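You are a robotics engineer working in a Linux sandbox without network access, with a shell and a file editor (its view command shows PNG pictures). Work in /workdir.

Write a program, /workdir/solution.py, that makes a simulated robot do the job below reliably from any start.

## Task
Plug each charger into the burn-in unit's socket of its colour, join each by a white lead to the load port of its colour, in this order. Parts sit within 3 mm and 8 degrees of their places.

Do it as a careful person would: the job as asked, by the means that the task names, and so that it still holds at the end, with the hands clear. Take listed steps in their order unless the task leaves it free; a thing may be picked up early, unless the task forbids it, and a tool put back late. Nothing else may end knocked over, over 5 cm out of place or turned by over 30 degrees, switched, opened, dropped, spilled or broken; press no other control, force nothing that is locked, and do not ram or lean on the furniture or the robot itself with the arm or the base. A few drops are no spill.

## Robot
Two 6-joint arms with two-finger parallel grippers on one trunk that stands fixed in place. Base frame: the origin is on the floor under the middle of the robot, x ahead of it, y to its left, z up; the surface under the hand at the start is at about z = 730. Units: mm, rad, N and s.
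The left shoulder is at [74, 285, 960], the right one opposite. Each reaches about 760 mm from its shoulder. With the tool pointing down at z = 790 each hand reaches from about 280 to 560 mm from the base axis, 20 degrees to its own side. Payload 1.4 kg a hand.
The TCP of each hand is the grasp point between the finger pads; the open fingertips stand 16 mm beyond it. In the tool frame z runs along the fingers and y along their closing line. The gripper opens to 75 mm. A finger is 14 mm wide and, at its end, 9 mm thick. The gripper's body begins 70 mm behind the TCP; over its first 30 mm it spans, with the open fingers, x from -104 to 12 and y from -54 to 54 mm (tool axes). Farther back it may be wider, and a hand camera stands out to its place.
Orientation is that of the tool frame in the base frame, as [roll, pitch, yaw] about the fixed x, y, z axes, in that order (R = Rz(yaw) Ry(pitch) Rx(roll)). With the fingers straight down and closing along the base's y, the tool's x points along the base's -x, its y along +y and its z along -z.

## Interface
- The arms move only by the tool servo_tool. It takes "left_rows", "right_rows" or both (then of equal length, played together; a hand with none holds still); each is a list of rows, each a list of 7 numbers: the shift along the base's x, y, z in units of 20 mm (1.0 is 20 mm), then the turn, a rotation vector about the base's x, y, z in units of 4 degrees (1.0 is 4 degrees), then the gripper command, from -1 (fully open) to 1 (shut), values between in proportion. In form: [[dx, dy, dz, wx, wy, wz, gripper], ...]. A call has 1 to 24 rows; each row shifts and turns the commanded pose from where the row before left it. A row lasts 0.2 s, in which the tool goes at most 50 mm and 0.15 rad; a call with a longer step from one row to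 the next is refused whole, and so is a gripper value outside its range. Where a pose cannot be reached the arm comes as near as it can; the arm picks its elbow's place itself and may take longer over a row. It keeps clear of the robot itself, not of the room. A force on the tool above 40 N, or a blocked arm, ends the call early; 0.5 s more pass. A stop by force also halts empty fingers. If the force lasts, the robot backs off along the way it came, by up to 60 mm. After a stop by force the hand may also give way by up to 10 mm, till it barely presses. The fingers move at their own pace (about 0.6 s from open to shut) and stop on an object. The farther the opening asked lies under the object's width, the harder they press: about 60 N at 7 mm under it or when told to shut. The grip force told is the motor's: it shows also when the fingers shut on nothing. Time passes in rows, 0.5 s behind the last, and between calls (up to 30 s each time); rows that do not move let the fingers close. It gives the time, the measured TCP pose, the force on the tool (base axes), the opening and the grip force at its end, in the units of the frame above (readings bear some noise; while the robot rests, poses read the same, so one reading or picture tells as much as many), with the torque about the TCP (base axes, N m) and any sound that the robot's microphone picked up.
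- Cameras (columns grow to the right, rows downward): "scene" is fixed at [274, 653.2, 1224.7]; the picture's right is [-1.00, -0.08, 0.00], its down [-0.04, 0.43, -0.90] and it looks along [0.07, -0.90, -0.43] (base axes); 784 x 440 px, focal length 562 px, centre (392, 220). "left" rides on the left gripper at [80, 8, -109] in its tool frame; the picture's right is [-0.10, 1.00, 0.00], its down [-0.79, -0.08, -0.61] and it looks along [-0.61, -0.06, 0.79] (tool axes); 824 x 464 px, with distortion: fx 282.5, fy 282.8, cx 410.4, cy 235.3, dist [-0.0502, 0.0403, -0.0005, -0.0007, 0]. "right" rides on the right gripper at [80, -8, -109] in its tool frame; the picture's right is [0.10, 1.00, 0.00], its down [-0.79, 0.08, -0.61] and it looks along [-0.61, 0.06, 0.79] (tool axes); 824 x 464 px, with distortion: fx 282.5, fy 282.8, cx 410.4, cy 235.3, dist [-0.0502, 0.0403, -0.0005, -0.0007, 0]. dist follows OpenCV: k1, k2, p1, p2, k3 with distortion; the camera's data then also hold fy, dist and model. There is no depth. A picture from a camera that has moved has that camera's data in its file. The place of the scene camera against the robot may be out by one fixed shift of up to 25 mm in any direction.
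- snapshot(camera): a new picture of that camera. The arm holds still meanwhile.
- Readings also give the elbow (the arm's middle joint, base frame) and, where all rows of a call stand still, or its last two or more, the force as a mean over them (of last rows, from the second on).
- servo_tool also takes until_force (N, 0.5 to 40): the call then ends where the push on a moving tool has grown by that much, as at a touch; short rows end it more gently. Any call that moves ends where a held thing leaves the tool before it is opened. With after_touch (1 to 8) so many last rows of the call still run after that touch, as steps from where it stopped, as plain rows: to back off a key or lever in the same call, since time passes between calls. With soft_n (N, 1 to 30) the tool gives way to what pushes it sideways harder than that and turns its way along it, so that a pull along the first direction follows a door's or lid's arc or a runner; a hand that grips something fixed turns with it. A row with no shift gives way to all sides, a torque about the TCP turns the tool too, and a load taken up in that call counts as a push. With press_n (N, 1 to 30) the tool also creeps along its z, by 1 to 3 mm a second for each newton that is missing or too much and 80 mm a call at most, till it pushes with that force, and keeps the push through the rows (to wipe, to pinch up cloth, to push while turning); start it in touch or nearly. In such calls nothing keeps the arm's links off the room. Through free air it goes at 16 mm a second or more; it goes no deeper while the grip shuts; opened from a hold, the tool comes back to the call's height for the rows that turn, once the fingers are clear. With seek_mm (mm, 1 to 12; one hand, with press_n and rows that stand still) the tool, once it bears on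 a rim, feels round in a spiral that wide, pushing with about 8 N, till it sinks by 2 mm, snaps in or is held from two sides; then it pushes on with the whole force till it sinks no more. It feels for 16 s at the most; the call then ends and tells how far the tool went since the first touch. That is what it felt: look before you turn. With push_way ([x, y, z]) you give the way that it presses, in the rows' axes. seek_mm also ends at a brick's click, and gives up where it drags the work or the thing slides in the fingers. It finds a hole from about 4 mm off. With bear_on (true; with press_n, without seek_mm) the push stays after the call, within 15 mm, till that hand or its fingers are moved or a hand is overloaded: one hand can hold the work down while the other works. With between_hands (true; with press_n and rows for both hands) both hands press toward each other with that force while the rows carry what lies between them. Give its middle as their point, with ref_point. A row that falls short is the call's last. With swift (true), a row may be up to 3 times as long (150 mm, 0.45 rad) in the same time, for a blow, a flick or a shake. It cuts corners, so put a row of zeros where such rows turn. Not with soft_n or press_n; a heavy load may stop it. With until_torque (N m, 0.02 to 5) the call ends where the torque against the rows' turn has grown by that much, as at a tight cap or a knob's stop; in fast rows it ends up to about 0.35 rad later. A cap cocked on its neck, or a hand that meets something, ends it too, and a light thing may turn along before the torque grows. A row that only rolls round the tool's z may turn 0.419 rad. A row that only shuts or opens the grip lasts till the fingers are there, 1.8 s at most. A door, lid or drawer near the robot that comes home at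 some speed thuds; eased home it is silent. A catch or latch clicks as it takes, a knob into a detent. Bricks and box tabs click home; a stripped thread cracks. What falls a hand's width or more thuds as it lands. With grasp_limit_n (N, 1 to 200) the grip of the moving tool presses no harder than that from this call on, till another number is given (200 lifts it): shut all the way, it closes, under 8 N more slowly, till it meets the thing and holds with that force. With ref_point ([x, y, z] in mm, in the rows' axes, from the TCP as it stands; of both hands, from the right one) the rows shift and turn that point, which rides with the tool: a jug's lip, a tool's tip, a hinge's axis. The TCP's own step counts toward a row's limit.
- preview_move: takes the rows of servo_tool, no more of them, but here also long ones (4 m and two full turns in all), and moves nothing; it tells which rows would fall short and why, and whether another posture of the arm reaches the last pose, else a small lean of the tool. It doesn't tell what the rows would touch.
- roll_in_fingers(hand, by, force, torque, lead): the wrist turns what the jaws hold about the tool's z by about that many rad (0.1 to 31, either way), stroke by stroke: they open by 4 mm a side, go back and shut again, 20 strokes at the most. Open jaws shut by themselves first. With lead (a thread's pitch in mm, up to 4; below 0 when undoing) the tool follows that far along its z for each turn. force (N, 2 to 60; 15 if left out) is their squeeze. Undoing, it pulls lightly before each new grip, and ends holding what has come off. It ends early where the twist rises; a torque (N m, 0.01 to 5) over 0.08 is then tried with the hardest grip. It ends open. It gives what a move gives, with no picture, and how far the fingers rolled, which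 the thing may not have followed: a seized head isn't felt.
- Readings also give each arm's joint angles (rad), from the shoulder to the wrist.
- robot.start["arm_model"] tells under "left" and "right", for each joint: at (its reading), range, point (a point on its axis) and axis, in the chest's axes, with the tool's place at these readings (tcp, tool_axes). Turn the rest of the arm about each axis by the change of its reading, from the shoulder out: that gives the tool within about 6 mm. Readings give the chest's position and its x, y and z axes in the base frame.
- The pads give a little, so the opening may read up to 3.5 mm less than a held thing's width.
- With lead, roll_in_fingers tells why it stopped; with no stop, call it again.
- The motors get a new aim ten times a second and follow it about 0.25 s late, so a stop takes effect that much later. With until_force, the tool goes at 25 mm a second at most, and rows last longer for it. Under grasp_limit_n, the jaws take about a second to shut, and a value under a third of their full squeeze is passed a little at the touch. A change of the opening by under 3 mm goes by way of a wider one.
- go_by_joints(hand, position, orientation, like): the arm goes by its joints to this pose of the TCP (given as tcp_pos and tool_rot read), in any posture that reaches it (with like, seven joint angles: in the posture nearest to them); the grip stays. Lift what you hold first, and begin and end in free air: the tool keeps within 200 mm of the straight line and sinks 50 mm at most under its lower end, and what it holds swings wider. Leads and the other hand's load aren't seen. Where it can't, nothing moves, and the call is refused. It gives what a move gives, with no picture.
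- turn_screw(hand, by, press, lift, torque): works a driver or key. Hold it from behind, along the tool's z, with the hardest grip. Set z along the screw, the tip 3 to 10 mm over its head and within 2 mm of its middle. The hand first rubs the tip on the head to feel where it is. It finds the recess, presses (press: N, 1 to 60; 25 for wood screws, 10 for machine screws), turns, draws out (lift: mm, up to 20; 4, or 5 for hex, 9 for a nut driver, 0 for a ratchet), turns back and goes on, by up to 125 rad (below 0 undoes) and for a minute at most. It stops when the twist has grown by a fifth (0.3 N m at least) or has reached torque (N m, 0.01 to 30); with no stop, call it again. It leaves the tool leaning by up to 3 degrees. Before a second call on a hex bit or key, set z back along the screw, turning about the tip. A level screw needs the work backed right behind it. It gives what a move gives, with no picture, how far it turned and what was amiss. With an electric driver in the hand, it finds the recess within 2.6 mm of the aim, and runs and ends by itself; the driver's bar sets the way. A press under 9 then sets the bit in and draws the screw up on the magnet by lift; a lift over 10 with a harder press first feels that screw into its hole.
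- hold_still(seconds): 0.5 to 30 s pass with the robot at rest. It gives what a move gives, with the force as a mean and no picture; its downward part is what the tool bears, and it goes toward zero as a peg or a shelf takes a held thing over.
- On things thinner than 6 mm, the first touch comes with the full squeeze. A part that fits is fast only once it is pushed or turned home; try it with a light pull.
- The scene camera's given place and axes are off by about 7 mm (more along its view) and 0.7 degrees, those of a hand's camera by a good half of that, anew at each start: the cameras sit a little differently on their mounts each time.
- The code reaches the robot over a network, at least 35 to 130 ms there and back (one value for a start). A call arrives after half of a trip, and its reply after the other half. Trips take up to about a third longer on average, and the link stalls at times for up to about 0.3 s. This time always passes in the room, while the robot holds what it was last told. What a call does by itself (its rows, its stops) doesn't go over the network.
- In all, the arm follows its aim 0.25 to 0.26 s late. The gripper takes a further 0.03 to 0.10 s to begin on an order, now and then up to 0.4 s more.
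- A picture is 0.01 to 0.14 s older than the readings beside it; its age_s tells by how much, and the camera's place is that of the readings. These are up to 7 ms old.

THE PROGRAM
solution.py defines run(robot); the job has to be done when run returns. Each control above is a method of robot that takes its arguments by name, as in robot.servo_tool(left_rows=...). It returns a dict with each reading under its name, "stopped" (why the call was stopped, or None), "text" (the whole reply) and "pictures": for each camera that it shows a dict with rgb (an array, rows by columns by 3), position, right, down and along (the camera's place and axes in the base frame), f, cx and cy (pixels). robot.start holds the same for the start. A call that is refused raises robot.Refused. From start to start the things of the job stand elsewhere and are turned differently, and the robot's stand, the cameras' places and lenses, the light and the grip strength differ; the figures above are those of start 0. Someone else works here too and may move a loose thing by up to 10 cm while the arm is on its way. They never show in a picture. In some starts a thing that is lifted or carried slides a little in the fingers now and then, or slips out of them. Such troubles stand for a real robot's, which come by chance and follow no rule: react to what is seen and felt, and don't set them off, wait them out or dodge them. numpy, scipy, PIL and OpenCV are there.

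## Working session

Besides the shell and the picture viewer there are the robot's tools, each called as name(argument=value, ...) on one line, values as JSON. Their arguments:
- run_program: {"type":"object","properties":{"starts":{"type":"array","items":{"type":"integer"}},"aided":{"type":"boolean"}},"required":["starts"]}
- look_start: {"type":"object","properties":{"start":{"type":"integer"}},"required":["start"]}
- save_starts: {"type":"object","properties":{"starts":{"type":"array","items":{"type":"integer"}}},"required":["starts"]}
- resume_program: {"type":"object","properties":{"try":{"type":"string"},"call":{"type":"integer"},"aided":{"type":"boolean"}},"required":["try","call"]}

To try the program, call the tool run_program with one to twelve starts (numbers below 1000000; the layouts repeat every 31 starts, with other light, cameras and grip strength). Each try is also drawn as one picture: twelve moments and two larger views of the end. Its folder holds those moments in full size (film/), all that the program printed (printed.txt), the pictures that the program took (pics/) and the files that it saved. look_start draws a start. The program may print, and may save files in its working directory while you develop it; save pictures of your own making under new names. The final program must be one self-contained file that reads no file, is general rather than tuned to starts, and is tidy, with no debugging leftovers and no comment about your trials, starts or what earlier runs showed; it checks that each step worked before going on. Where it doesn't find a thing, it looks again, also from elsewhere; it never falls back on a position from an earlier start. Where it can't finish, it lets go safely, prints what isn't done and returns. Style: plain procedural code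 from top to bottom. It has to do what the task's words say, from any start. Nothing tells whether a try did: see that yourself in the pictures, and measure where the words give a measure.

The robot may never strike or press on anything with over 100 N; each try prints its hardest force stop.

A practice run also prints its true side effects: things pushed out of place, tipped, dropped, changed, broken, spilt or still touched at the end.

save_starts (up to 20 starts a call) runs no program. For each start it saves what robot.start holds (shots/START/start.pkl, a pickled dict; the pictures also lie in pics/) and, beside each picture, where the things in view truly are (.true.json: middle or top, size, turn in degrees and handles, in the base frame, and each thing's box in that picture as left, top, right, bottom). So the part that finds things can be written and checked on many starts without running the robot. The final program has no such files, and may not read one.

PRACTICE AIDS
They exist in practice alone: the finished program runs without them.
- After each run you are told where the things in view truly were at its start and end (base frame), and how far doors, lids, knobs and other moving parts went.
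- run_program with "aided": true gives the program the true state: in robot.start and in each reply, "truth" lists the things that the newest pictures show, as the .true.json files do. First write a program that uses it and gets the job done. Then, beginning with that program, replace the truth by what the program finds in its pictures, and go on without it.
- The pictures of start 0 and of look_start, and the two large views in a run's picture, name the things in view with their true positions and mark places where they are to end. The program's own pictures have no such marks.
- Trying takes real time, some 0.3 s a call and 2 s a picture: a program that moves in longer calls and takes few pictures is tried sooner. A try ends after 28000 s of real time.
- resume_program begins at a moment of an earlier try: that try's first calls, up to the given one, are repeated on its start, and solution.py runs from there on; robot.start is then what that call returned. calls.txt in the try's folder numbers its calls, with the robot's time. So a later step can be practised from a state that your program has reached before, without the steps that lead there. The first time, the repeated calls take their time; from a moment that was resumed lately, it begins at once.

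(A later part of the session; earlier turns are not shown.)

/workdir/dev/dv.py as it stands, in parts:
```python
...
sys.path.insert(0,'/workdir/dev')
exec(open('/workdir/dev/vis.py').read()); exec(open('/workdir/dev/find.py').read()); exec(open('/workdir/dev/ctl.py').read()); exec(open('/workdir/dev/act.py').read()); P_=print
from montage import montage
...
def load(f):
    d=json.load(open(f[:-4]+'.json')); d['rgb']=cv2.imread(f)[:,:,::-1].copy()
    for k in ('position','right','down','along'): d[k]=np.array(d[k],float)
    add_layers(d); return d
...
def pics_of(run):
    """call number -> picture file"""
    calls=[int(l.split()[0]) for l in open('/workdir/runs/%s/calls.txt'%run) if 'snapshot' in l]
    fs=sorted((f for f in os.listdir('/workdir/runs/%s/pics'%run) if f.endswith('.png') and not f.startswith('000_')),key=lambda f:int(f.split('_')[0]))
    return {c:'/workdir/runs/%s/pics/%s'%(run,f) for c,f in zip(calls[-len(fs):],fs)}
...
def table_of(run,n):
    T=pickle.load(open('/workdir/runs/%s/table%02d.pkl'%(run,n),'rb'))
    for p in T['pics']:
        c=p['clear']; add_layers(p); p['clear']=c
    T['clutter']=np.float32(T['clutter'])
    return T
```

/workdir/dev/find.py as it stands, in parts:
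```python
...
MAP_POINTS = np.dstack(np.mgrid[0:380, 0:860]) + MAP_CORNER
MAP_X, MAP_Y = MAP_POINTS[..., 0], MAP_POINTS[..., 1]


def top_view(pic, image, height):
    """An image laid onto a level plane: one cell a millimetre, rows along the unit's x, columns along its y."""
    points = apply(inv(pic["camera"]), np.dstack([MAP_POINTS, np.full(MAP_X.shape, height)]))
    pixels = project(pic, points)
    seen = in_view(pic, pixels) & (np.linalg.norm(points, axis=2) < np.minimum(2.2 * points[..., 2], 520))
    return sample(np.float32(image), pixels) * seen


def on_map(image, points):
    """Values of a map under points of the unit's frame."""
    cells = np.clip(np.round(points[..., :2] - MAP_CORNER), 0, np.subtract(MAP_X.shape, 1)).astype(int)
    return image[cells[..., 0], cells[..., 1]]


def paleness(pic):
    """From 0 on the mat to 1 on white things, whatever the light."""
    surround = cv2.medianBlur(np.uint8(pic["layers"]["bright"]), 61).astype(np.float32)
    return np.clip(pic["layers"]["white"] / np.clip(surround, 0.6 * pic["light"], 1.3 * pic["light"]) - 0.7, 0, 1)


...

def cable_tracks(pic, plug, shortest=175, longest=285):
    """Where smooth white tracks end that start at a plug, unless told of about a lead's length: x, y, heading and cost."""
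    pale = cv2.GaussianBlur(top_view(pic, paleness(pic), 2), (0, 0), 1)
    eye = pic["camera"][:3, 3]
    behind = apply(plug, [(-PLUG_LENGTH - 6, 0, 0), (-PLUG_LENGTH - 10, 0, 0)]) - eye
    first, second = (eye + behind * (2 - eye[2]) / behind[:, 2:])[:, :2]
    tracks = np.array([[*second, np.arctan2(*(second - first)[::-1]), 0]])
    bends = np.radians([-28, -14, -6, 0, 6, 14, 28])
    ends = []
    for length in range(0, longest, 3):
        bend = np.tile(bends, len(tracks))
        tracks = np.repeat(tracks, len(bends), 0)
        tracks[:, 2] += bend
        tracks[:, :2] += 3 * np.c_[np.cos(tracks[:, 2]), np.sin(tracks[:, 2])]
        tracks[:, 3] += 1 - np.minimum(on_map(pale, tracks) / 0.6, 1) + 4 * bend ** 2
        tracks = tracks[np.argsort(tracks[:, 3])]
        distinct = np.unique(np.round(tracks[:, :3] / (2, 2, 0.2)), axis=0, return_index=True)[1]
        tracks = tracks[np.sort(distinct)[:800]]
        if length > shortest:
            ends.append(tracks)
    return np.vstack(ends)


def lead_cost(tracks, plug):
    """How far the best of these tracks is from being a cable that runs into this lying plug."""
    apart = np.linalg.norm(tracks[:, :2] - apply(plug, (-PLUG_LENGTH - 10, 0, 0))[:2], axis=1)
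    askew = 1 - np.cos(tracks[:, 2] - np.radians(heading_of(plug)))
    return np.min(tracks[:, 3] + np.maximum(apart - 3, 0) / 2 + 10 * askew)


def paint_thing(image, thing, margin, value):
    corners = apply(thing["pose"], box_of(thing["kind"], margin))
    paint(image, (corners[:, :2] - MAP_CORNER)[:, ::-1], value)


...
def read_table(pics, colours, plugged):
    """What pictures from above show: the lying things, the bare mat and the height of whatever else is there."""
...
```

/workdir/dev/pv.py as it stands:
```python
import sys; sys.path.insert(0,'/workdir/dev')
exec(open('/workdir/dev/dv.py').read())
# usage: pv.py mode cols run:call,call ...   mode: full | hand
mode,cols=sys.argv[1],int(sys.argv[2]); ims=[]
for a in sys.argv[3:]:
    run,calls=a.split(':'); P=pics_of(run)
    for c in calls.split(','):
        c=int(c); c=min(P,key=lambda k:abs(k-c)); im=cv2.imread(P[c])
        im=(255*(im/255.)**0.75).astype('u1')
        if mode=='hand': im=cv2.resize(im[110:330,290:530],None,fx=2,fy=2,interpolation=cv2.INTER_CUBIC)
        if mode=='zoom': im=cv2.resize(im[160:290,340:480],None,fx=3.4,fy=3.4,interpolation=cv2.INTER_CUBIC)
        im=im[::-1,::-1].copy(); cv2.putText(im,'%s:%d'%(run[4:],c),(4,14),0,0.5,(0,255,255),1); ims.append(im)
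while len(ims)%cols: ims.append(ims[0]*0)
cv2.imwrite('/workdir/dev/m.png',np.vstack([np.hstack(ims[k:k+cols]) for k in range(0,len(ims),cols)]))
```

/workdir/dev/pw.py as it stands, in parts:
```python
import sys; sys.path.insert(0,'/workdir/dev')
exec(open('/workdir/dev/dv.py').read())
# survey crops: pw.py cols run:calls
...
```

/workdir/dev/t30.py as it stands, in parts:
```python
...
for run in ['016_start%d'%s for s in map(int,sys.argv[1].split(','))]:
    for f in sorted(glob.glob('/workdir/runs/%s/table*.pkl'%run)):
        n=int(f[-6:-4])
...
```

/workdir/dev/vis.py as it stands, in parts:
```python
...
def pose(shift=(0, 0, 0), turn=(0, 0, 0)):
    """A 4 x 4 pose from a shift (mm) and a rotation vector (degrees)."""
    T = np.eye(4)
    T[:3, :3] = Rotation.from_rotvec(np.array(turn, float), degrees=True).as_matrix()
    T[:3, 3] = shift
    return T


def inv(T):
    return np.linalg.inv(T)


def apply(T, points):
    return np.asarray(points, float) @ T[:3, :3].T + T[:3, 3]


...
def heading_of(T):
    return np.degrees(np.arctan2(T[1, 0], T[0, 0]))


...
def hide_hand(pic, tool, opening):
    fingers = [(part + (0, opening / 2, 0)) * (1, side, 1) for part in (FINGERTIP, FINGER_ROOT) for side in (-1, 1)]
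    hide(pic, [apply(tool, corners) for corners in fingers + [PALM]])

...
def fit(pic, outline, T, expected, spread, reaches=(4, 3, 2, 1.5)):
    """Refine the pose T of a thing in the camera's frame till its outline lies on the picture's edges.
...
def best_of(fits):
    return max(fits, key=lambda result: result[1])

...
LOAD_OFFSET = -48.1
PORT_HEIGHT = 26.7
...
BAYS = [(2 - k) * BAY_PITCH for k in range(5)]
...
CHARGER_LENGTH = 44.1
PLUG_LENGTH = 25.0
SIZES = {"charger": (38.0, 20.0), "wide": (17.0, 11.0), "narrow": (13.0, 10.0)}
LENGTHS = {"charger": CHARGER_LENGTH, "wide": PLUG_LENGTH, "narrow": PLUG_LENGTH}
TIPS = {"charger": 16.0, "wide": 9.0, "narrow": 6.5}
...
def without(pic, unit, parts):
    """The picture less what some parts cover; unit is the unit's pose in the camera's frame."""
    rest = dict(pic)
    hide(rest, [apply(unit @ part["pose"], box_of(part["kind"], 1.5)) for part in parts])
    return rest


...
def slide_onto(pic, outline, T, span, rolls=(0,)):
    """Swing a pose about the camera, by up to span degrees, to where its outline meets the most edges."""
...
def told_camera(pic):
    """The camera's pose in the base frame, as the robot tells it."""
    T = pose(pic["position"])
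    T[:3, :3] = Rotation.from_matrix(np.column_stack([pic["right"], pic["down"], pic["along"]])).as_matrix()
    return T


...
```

View /workdir/dev/m.png

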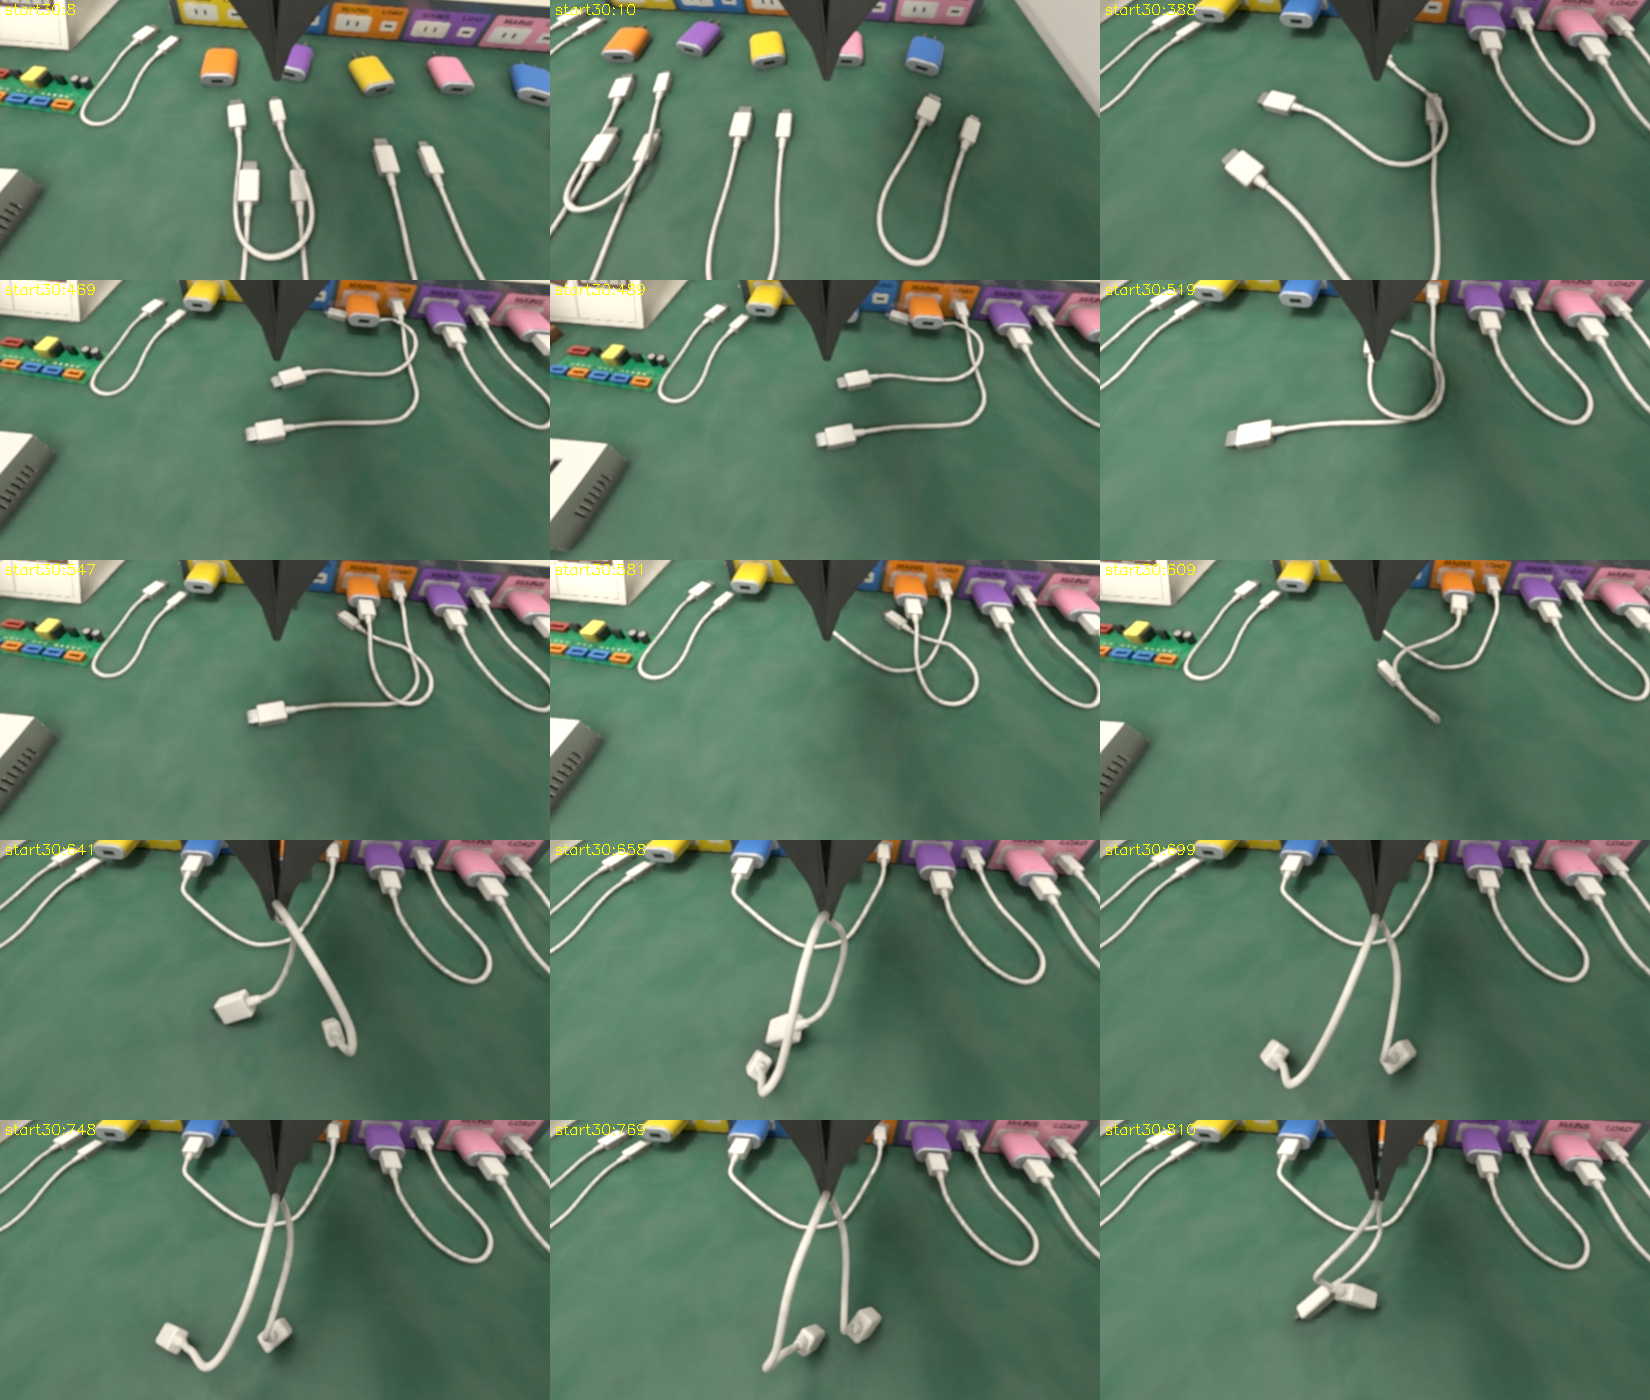

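```bash
cd /workdir && cat > dev/t62.py <<'E'
import sys,re
exec(open('/workdir/dev/dv.py').read())
src=open('/workdir/dev/find.py').read()
a=src.index('def cable_tracks'); b=src.index('def lead_cost')
exec(src[a:b].replace('ends.append(tracks)','ends.append(np.c_[tracks,np.full(len(tracks),length)])').replace('shortest=175, longest=285','shortest=120, longest=320'))
def best(tracks,plug):
    apart = np.linalg.norm(tracks[:, :2] - apply(plug, (-PLUG_LENGTH - 10, 0, 0))[:2], axis=1)
    askew = 1 - np.cos(tracks[:, 2] - np.radians(heading_of(plug)))
    c=tracks[:, 3] + apart / 2 + 10 * askew
    k=np.argmin(c); return c[k],tracks[k,4]
for run in sys.argv[1:]:
    n=len(glob.glob('/workdir/runs/%s/table*.pkl'%run))
    for k in range(1,n+1):
        T=table_of(run,k)
        starts=[p for p in T['plugged'] if p['kind']!='charger' and sum(q['colour']==p['colour'] for q in T['plugged'])==2]
        if k==1: starts=[p for p in T['lying'] if p['kind']=='wide']
        for p in starts:
            out=[]
            for pic in T['pics']:
                tr=cable_tracks(pic,p['pose'])
                r=[best(tr,e['pose']) for e in T['lying'] if e['kind'] not in('charger',p['kind'])]
                if r:
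                    c,l=min(r); eye=pic['camera'][:3,3]; b=apply(p['pose'],(-PLUG_LENGTH-10,0,0)); s=(eye+(b-eye)*(2-eye[2])/(b-eye)[2]-b)[:2]
                    if c<14: out.append('c%.0f L%d (shift %d,%d)'%(c,l,*s))
            print(run[4:],k,'seated' if k>1 else 'lying',p['kind'],' | '.join(out),flush=True)
E
(python dev/t62.py 021_start31 021_start35 021_start40 > /tmp/a.txt &  python dev/t62.py 021_start38 021_start41 021_start47 > /tmp/b.txt; wait); cat /tmp/a.txt /tmp/b.txt | cut -c1-170
```

```text
start31 1 lying wide c3 L243 (shift 2,0) | c3 L240 (shift 2,3)
start31 1 lying wide c3 L240 (shift 2,-1) | c3 L237 (shift 2,1)
start31 1 lying wide c13 L123 (shift 2,-4) | c3 L237 (shift 2,-1)
start31 1 lying wide c13 L222 (shift 2,-2) | c3 L240 (shift 2,0)
start31 1 lying wide c4 L240 (shift 3,2) | c5 L240 (shift 3,5)
start31 11 seated wide c3 L276 (shift 32,-33) | c4 L267 (shift 33,-11)
start31 13 seated wide c6 L267 (shift 32,-22)
start31 14 seated wide c11 L231 (shift 32,-21)
start31 15 seated wide c10 L234 (shift 33,-22) | c10 L234 (shift 34,-13) | c8 L246 (shift 34,16)
start31 16 seated wide c7 L246 (shift 33,-22) | c7 L246 (shift 33,-13) | c5 L246 (shift 34,16)
start31 17 seated wide c14 L132 (shift 33,-38) | c12 L132 (shift 33,-22) | c10 L129 (shift 34,-13) | c7 L138 (shift 34,16)
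start31 18 seated wide c9 L132 (shift 33,-38) | c8 L123 (shift 33,-22) | c8 L132 (shift 34,-13) | c8 L138 (shift 34,16)
start31 19 seated wide c9 L123 (shift 33,-38) | c8 L132 (shift 33,-22) | c8 L132 (shift 34,-13) | c7 L141 (shift 34,16)
start31 20 seated wide c11 L309 (shift 33,-22) | c12 L306 (shift 33,-12)
start31 21 seated wide 
start31 22 seated wide c9 L123 (shift 34,16)
start31 24 seated wide c4 L267 (shift 33,-10) | c4 L261 (shift 34,14)
start31 26 seated narrow c4 L276 (shift 36,18)
start31 28 seated narrow c10 L273 (shift 37,31)
start35 1 lying wide c9 L144 (shift 1,0)
start35 1 lying wide 
start35 1 lying wide c4 L240 (shift 1,1)
start35 1 lying wide 
start35 1 lying wide c8 L126 (shift 1,-2)
start35 10 seated wide c3 L270 (shift 25,-32) | c3 L264 (shift 25,-10)
start35 13 seated wide c3 L264 (shift 26,-21)
start35 15 seated wide c3 L261 (shift 27,-9) | c3 L261 (shift 27,13)
start35 18 seated wide c8 L264 (shift 26,2) | c3 L264 (shift 27,26)
start35 19 seated wide c11 L258 (shift 27,3) | c3 L261 (shift 27,26)
start35 24 seated wide c3 L252 (shift 27,15) | c3 L246 (shift 29,40)
start35 25 seated wide c3 L267 (shift 28,15) | c3 L261 (shift 28,39)
start40 1 lying wide c6 L171 (shift 2,-4) | c3 L243 (shift 2,-1)
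start40 1 lying wide c3 L243 (shift 2,-1) | c3 L237 (shift 2,1)
start40 1 lying wide c3 L240 (shift 2,0)
start40 1 lying wide c3 L243 (shift 2,0) | c3 L243 (shift 2,2)
start40 1 lying wide 
start40 9 seated wide c3 L276 (shift 35,-35) | c4 L267 (shift 34,-10)
start40 11 seated wide c4 L261 (shift 33,-21)
start40 13 seated wide c3 L252 (shift 33,-9) | c4 L267 (shift 32,13)
start40 15 seated wide c3 L255 (shift 34,26)
start40 16 seated wide c4 L261 (shift 33,26)
start40 18 seated wide c3 L261 (shift 32,14)
start38 1 lying wide c6 L144 (shift 1,-1) | c6 L147 (shift 1,1)
start38 1 lying wide c3 L240 (shift 1,0)
start38 1 lying wide c4 L243 (shift 1,4)
start38 1 lying wide c3 L237 (shift 2,-2)
start38 1 lying wide c9 L177 (shift 1,0) | c8 L237 (shift 1,2)
start38 10 seated wide c3 L261 (shift 27,-10)
start38 13 seated wide c3 L261 (shift 26,-20)
start38 16 seated wide c3 L255 (shift 26,-8) | c3 L258 (shift 27,13)
start38 17 seated wide c3 L264 (shift 27,-8) | c3 L258 (shift 27,13)
start38 20 seated wide c11 L264 (shift 27,2) | c3 L264 (shift 27,25)
start38 23 seated wide c3 L258 (shift 28,15) | c3 L249 (shift 28,39)
start38 24 seated wide c2 L261 (shift 28,14) | c6 L258 (shift 28,39)
start41 1 lying wide c11 L237 (shift 2,0) | c3 L240 (shift 2,2)
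start41 1 lying wide 
start41 1 lying wide c3 L243 (shift 2,-2) | c3 L243 (shift 2,0)
start41 1 lying wide c3 L243 (shift 2,1) | c4 L237 (shift 2,4)
start41 1 lying wide c4 L240 (shift 3,2)
start41 7 seated wide c4 L273 (shift 36,-36) | c4 L273 (shift 36,-11)
start41 9 seated wide c3 L273 (shift 33,-22)
start41 11 seated narrow c4 L264 (shift 37,-15)
start41 13 seated narrow c12 L270 (shift 36,-2) | c4 L279 (shift 36,19)
start41 16 seated narrow c13 L270 (shift 36,8) | c9 L276 (shift 37,30)
start47 1 lying wide c3 L240 (shift 1,3)
start47 1 lying wide c3 L240 (shift 2,-1)
start47 1 lying wide c3 L240 (shift 2,-1) | c3 L243 (shift 2,1)
start47 1 lying wide c3 L243 (shift 2,-2) | c3 L237 (shift 2,0)
start47 1 lying wide c3 L237 (shift 3,1) | c4 L237 (shift 2,4)
start47 10 seated wide c4 L273 (shift 32,-32) | c4 L273 (shift 32,-10)
start47 12 seated wide c4 L267 (shift 32,-21)
start47 14 seated wide c4 L270 (shift 31,-9) | c3 L261 (shift 33,13)
start47 16 seated wide c3 L261 (shift 33,25)
start47 17 seated wide c4 L267 (shift 33,25)
start47 18 seated wide c4 L273 (shift 33,-9) | c3 L267 (shift 33,15) | c4 L261 (shift 32,25) | c8 L267 (shift 34,43)
start47 20 seated wide c3 L255 (shift 32,14)
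start47 21 seated wide c3 L261 (shift 31,14) | c14 L258 (shift 32,36)
```

```bash
cd /workdir && sed -n 583,660p runs/022_start30/calls.txt | awk '{printf "%s:%s ", $1, substr($4,1,4)}'; python dev/pv.py full 2 022_start30:595,599,603,606,609,620,627,633
```

```text
583:snap 584:prev 585:prev 586:serv 587:prev 588:prev 589:prev 590:prev 591:prev 592:serv 593:snap 594:serv 595:snap 596:serv 597:snap 598:serv 599:serv 600:serv 601:serv 602:snap 603:serv 604:serv 605:serv 606:serv 607:serv 608:serv 609:snap 610:serv 611:snap 612:prev 613:serv 614:snap 615:serv 616:snap 617:serv 618:snap 619:prev 620:prev 621:serv 622:snap 623:serv 624:snap 625:serv 626:snap 627:serv 628:serv 629:serv 630:snap 631:serv 632:serv 633:serv 634:serv 635:serv 636:serv 637:snap 638:serv 639:snap 640:serv 641:snap 642:serv 643:snap 644:serv 645:snap 646:serv 647:snap 648:serv 649:snap 650:serv 651:snap 652:serv 653:serv 654:snap 655:serv 656:snap 657:serv 658:snap 659:serv 660:snap 
```

View /workdir/dev/m.png

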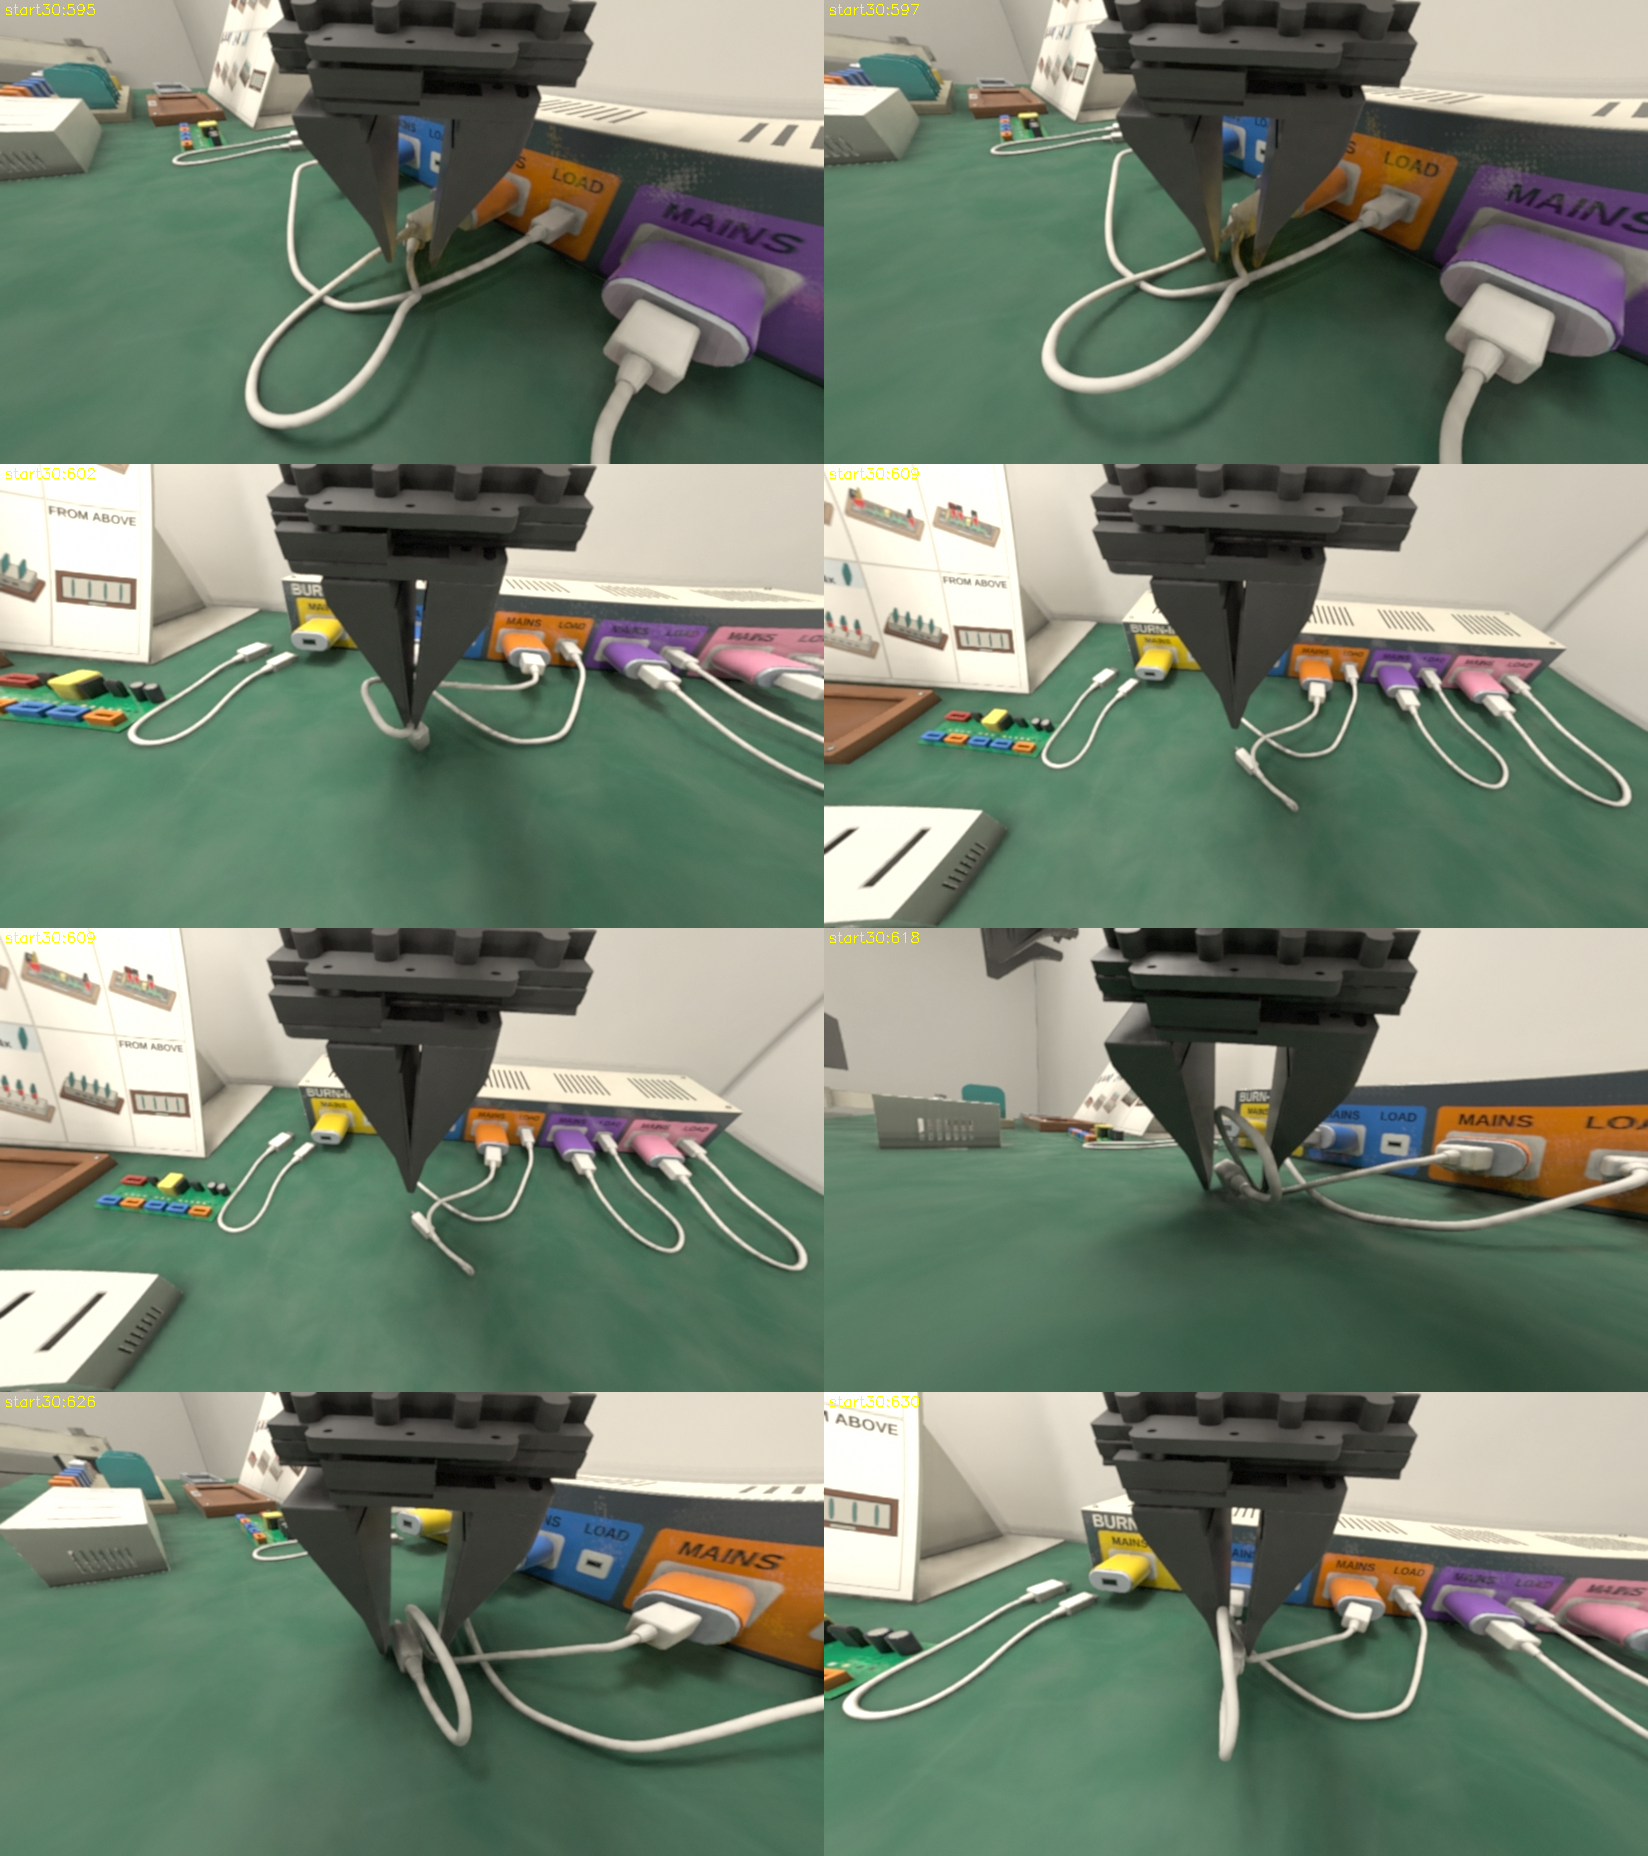

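```bash
cd /workdir && python - <<'E'
import re
def sub(f,a,b,n=1):
    s=open(f).read(); assert s.count(a)>=1,(f,a); assert n!=1 or s.count(a)==1,(f,a,s.count(a)); open(f,'w').write(s.replace(a,b))
s=open('dev/find.py').read()
a=s.index('def cable_tracks'); b=s.index('def paint_thing')
new='''def cable_start(pic, plug):
    """Where a plug's cable begins in the top view: x, y, heading, and how much longer it looks for being off the table."""
    eye = pic["camera"][:3, 3]
    behind = apply(plug, [(-PLUG_LENGTH - 6, 0, 0), (-PLUG_LENGTH - 10, 0, 0)])
    first, second = (eye + (behind - eye) * (2 - eye[2]) / (behind - eye)[:, 2:])[:, :2]
    return *second, np.arctan2(*(second - first)[::-1]), 0.75 * (second - behind[1, :2]) @ plug[:2, 0]


def cable_tracks(pic, plug, shortest=175, longest=310):
    """Where smooth white tracks end that start at a plug: x, y, heading, cost and length."""
    pale = cv2.GaussianBlur(top_view(pic, paleness(pic), 2), (0, 0), 1)
    x, y, heading, extra = cable_start(pic, plug)
    tracks = np.array([[x, y, heading, 0, -extra]])
    bends = np.radians([-28, -14, -6, 0, 6, 14, 28])
    ends = []
    for length in range(0, longest, 3):
        bend = np.tile(bends, len(tracks))
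        tracks = np.repeat(tracks, len(bends), 0)
        tracks[:, 2] += bend
        tracks[:, :2] += 3 * np.c_[np.cos(tracks[:, 2]), np.sin(tracks[:, 2])]
        tracks[:, 3] += 1 - np.minimum(on_map(pale, tracks) / 0.6, 1) + 4 * bend ** 2
        tracks[:, 4] += 3
        tracks = tracks[np.argsort(tracks[:, 3])]
        distinct = np.unique(np.round(tracks[:, :3] / (2, 2, 0.2)), axis=0, return_index=True)[1]
        tracks = tracks[np.sort(distinct)[:800]]
        if length > shortest:
            ends.append(tracks)
    return np.vstack(ends)


def lead_costs(table, plug, ends):
    """For each of some other plugs, how far the pictures are from showing a cable of a lead's length from this plug to it."""
    costs = np.full(len(ends), UNTRACED)
    for pic in table["pics"]:
        tracks = cable_tracks(pic, plug["pose"])
        for k, end in enumerate(ends):
            x, y, heading, extra = cable_start(pic, end["pose"])
            apart = np.maximum(np.linalg.norm(tracks[:, :2] - (x, y), axis=1) - 3, 0)
            slack = 5 + 6 * sum("merit" not in part for part in (plug, end))
            misfit = np.clip(np.abs(tracks[:, 4] - extra - CABLE_LENGTH) - slack, 0, 24)
            costs[k] = min(costs[k], np.min(tracks[:, 3] + apart / 2 + misfit / 3 + 10 + 10 * np.cos(tracks[:, 2] - heading)))
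    return costs


'''
open('dev/find.py','w').write(s[:a]+new+s[b:])
sub('dev/find.py','MAP_X, MAP_Y = MAP_POINTS[..., 0], MAP_POINTS[..., 1]\n','MAP_X, MAP_Y = MAP_POINTS[..., 0], MAP_POINTS[..., 1]\nUNTRACED = 20.0\n')
sub('dev/vis.py','PLUG_LENGTH = 25.0\n','PLUG_LENGTH = 25.0\nCABLE_LENGTH = 242.0\n')
E
cat > dev/t63.py <<'E'
import sys
exec(open('/workdir/dev/dv.py').read())
P_=lambda *a:None
MOUNT=pose((80,-8,-109)); MOUNT[:3,:3]=Rotation.from_matrix(np.array([(0.1,1,0),(-0.79,0.08,-0.61),(-0.61,0.06,0.79)]).T).as_matrix()
def fixed(f,guess,plugged):
    pic=load(f); hide_hand(pic,inv(MOUNT),0)
    best=(None,0)
    cam=pose(-np.array(guess))@told_camera(pic)
    for shift in [(0,0,0),*10*np.eye(3),*-10*np.eye(3)]:
        st=slide_onto(pic,unit_outline,inv(pose(shift)@cam),6,range(-4,5)); face=without(pic,st,plugged)
        for _ in range(3): st,q=fit(face,unit_outline,st,st,(15,15,15,3,3,3),(6,4,4,3,3,2,1.5))
        best=best_of([best,(st,q)])
        if q>0.8: break
    pic['camera']=inv(best[0]); pic['fixed']=True; pic['note']='%.2f'%best[1]
    return pic
cols=['yellow','blue','orange','purple','pink']; bays=dict(zip(cols,BAYS))
def part(c,k): return {'kind':k,'colour':c,'pose':pose((-0.8-(44.1 if k=='wide' else 0),bays[c]+(LOAD_OFFSET if k=='narrow' else 0),PORT_HEIGHT))}
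base=[part(c,'charger') for c in cols]+[part(c,k) for c in('pink','purple') for k in('wide','narrow')]
cases={469:([469,471],[('orange','narrow')]),489:([489,491],[('orange','narrow')]),515:([515,517,519,521,523],[('orange','narrow')]),
547:([547,549],[('orange','narrow'),('orange','wide')]),581:([581,583],[('orange','narrow'),('orange','wide'),('blue','wide')]),609:([609,611],[('orange','narrow'),('orange','wide'),('blue','wide')]),
637:([637,639,641,643,645],[('orange','narrow'),('blue','wide')])}
if __name__=='__main__':
    P=pics_of('022_start30'); out={}
    for c,(calls,more) in cases.items():
        pl=base+[part(*m) for m in more]
        pics=[fixed(P[k],(520,-212,730),pl) for k in calls]
        T=read_table(pics,[],pl); out[c]=T; print(c,[p['note'] for p in pics],flush=True)
        pickle.dump(dict(T,doubtful=[{k:v for k,v in t.items() if k!='cables'} for t in T['doubtful']],lying=[{k:v for k,v in t.items() if k!='cables'} for t in T['lying']],pics=[{k:v for k,v in p.items() if k not in('layers','on mat')} for p in T['pics']],clutter=np.uint8(np.minimum(T['clutter'],255))),open('/workdir/runs/022_start30/table%02d.pkl'%c,'wb'))
E
cat > dev/t64.py <<'E'
import sys,time
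exec(open('/workdir/dev/dv.py').read())
name=lambda p:(p['colour'][:3] if 'colour' in p else '(%d,%d)'%tuple(p['pose'][:2,3]))
for a in sys.argv[1:]:
    run,ns=a.split(':')
    for n in map(int,ns.split(',')):
        T=table_of(run,n); t=time.time()
        W=[p for p in T['plugged']+T['lying'] if p['kind']=='wide']; N=[p for p in T['plugged']+T['lying'] if p['kind']=='narrow']
        print(run,n,'wides',[name(w) for w in W])
        for p in N: print('   %12s'%name(p),lead_costs(T,p,W).round(1))
        print('  %.1fs'%(time.time()-t))
E
python dev/t63.py && python dev/t64.py 022_start30:469,489,515,547,581,609,637
```

```text
469 ['0.95', '0.94']
489 ['0.94', '0.92']
515 ['0.94', '0.95', '0.96', '0.96', '0.90']
547 ['0.95', '0.95']
581 ['0.96', '0.95']
609 ['0.96', '0.94']
637 ['0.97', '0.89', '0.95', '0.92', '0.88']
022_start30 469 wides ['pin', 'pur', '(-21,275)', '(-130,91)', '(-191,108)']
            pin [ 2.4 20.  20.  20.  20. ]
            pur [20.   2.8 20.  20.  20. ]
            ora [20.  20.  20.   9.7  1.6]
      (-36,236) [20. 20.  3. 20. 20.]
  13.6s
022_start30 489 wides ['pin', 'pur', '(-192,107)', '(-126,93)', '(-21,275)']
            pin [ 3.8 20.  20.  20.  20. ]
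            pur [20.   2.5 20.  20.  20. ]
            ora [20.  20.   1.1  9.1 20. ]
      (-36,236) [20.  20.  20.  20.   2.8]
  14.2s
022_start30 515 wides ['pin', 'pur', '(-69,13)', '(-20,274)', '(-191,106)']
            pin [ 2.5 20.  20.  20.  20. ]
            pur [20.   2.8 20.  20.  20. ]
            ora [20.  20.   2.6 20.   1.2]
      (-35,235) [20.  20.  20.   2.9 20. ]
       (-18,37) [20.  20.   2.9 20.   1.8]
  36.5s
022_start30 547 wides ['pin', 'pur', 'ora', '(-192,107)', '(-21,275)']
            pin [ 3.4 20.  20.  20.  20. ]
            pur [20.   2.6 20.  20.  20. ]
            ora [20.  20.   2.9  1.2 20. ]
       (-44,24) [20.  20.   3.3  2.2 20. ]
      (-36,236) [20.  20.  20.  20.   2.9]
  18.0s
022_start30 581 wides ['pin', 'pur', 'ora', 'blu', '(-21,275)']
            pin [ 2.9 20.  20.  20.  20. ]
            pur [20.   3.1 20.  20.  20. ]
            ora [20.  20.   6.1  7.9 20. ]
       (-46,24) [20.  20.   3.3  7.8 20. ]
      (-36,236) [20. 20. 20. 20.  3.]
  17.7s
022_start30 609 wides ['pin', 'pur', 'ora', 'blu', '(-21,275)']
            pin [ 3. 20. 20. 20. 20.]
            pur [20.   2.7 20.  20.  20. ]
            ora [20.  20.   6.1  7.9 20. ]
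      (-36,236) [20. 20. 20. 20.  3.]
      (-135,88) [20.  20.  10.9 20.  20. ]
  17.4s
022_start30 637 wides ['pin', 'pur', 'blu', '(-20,274)']
            pin [ 2.9 20.  20.  20. ]
            pur [20.   2.5 20.  20. ]
            ora [20.  20.   1.9 20. ]
      (-36,236) [20.  20.  20.   2.8]
  28.0s
```

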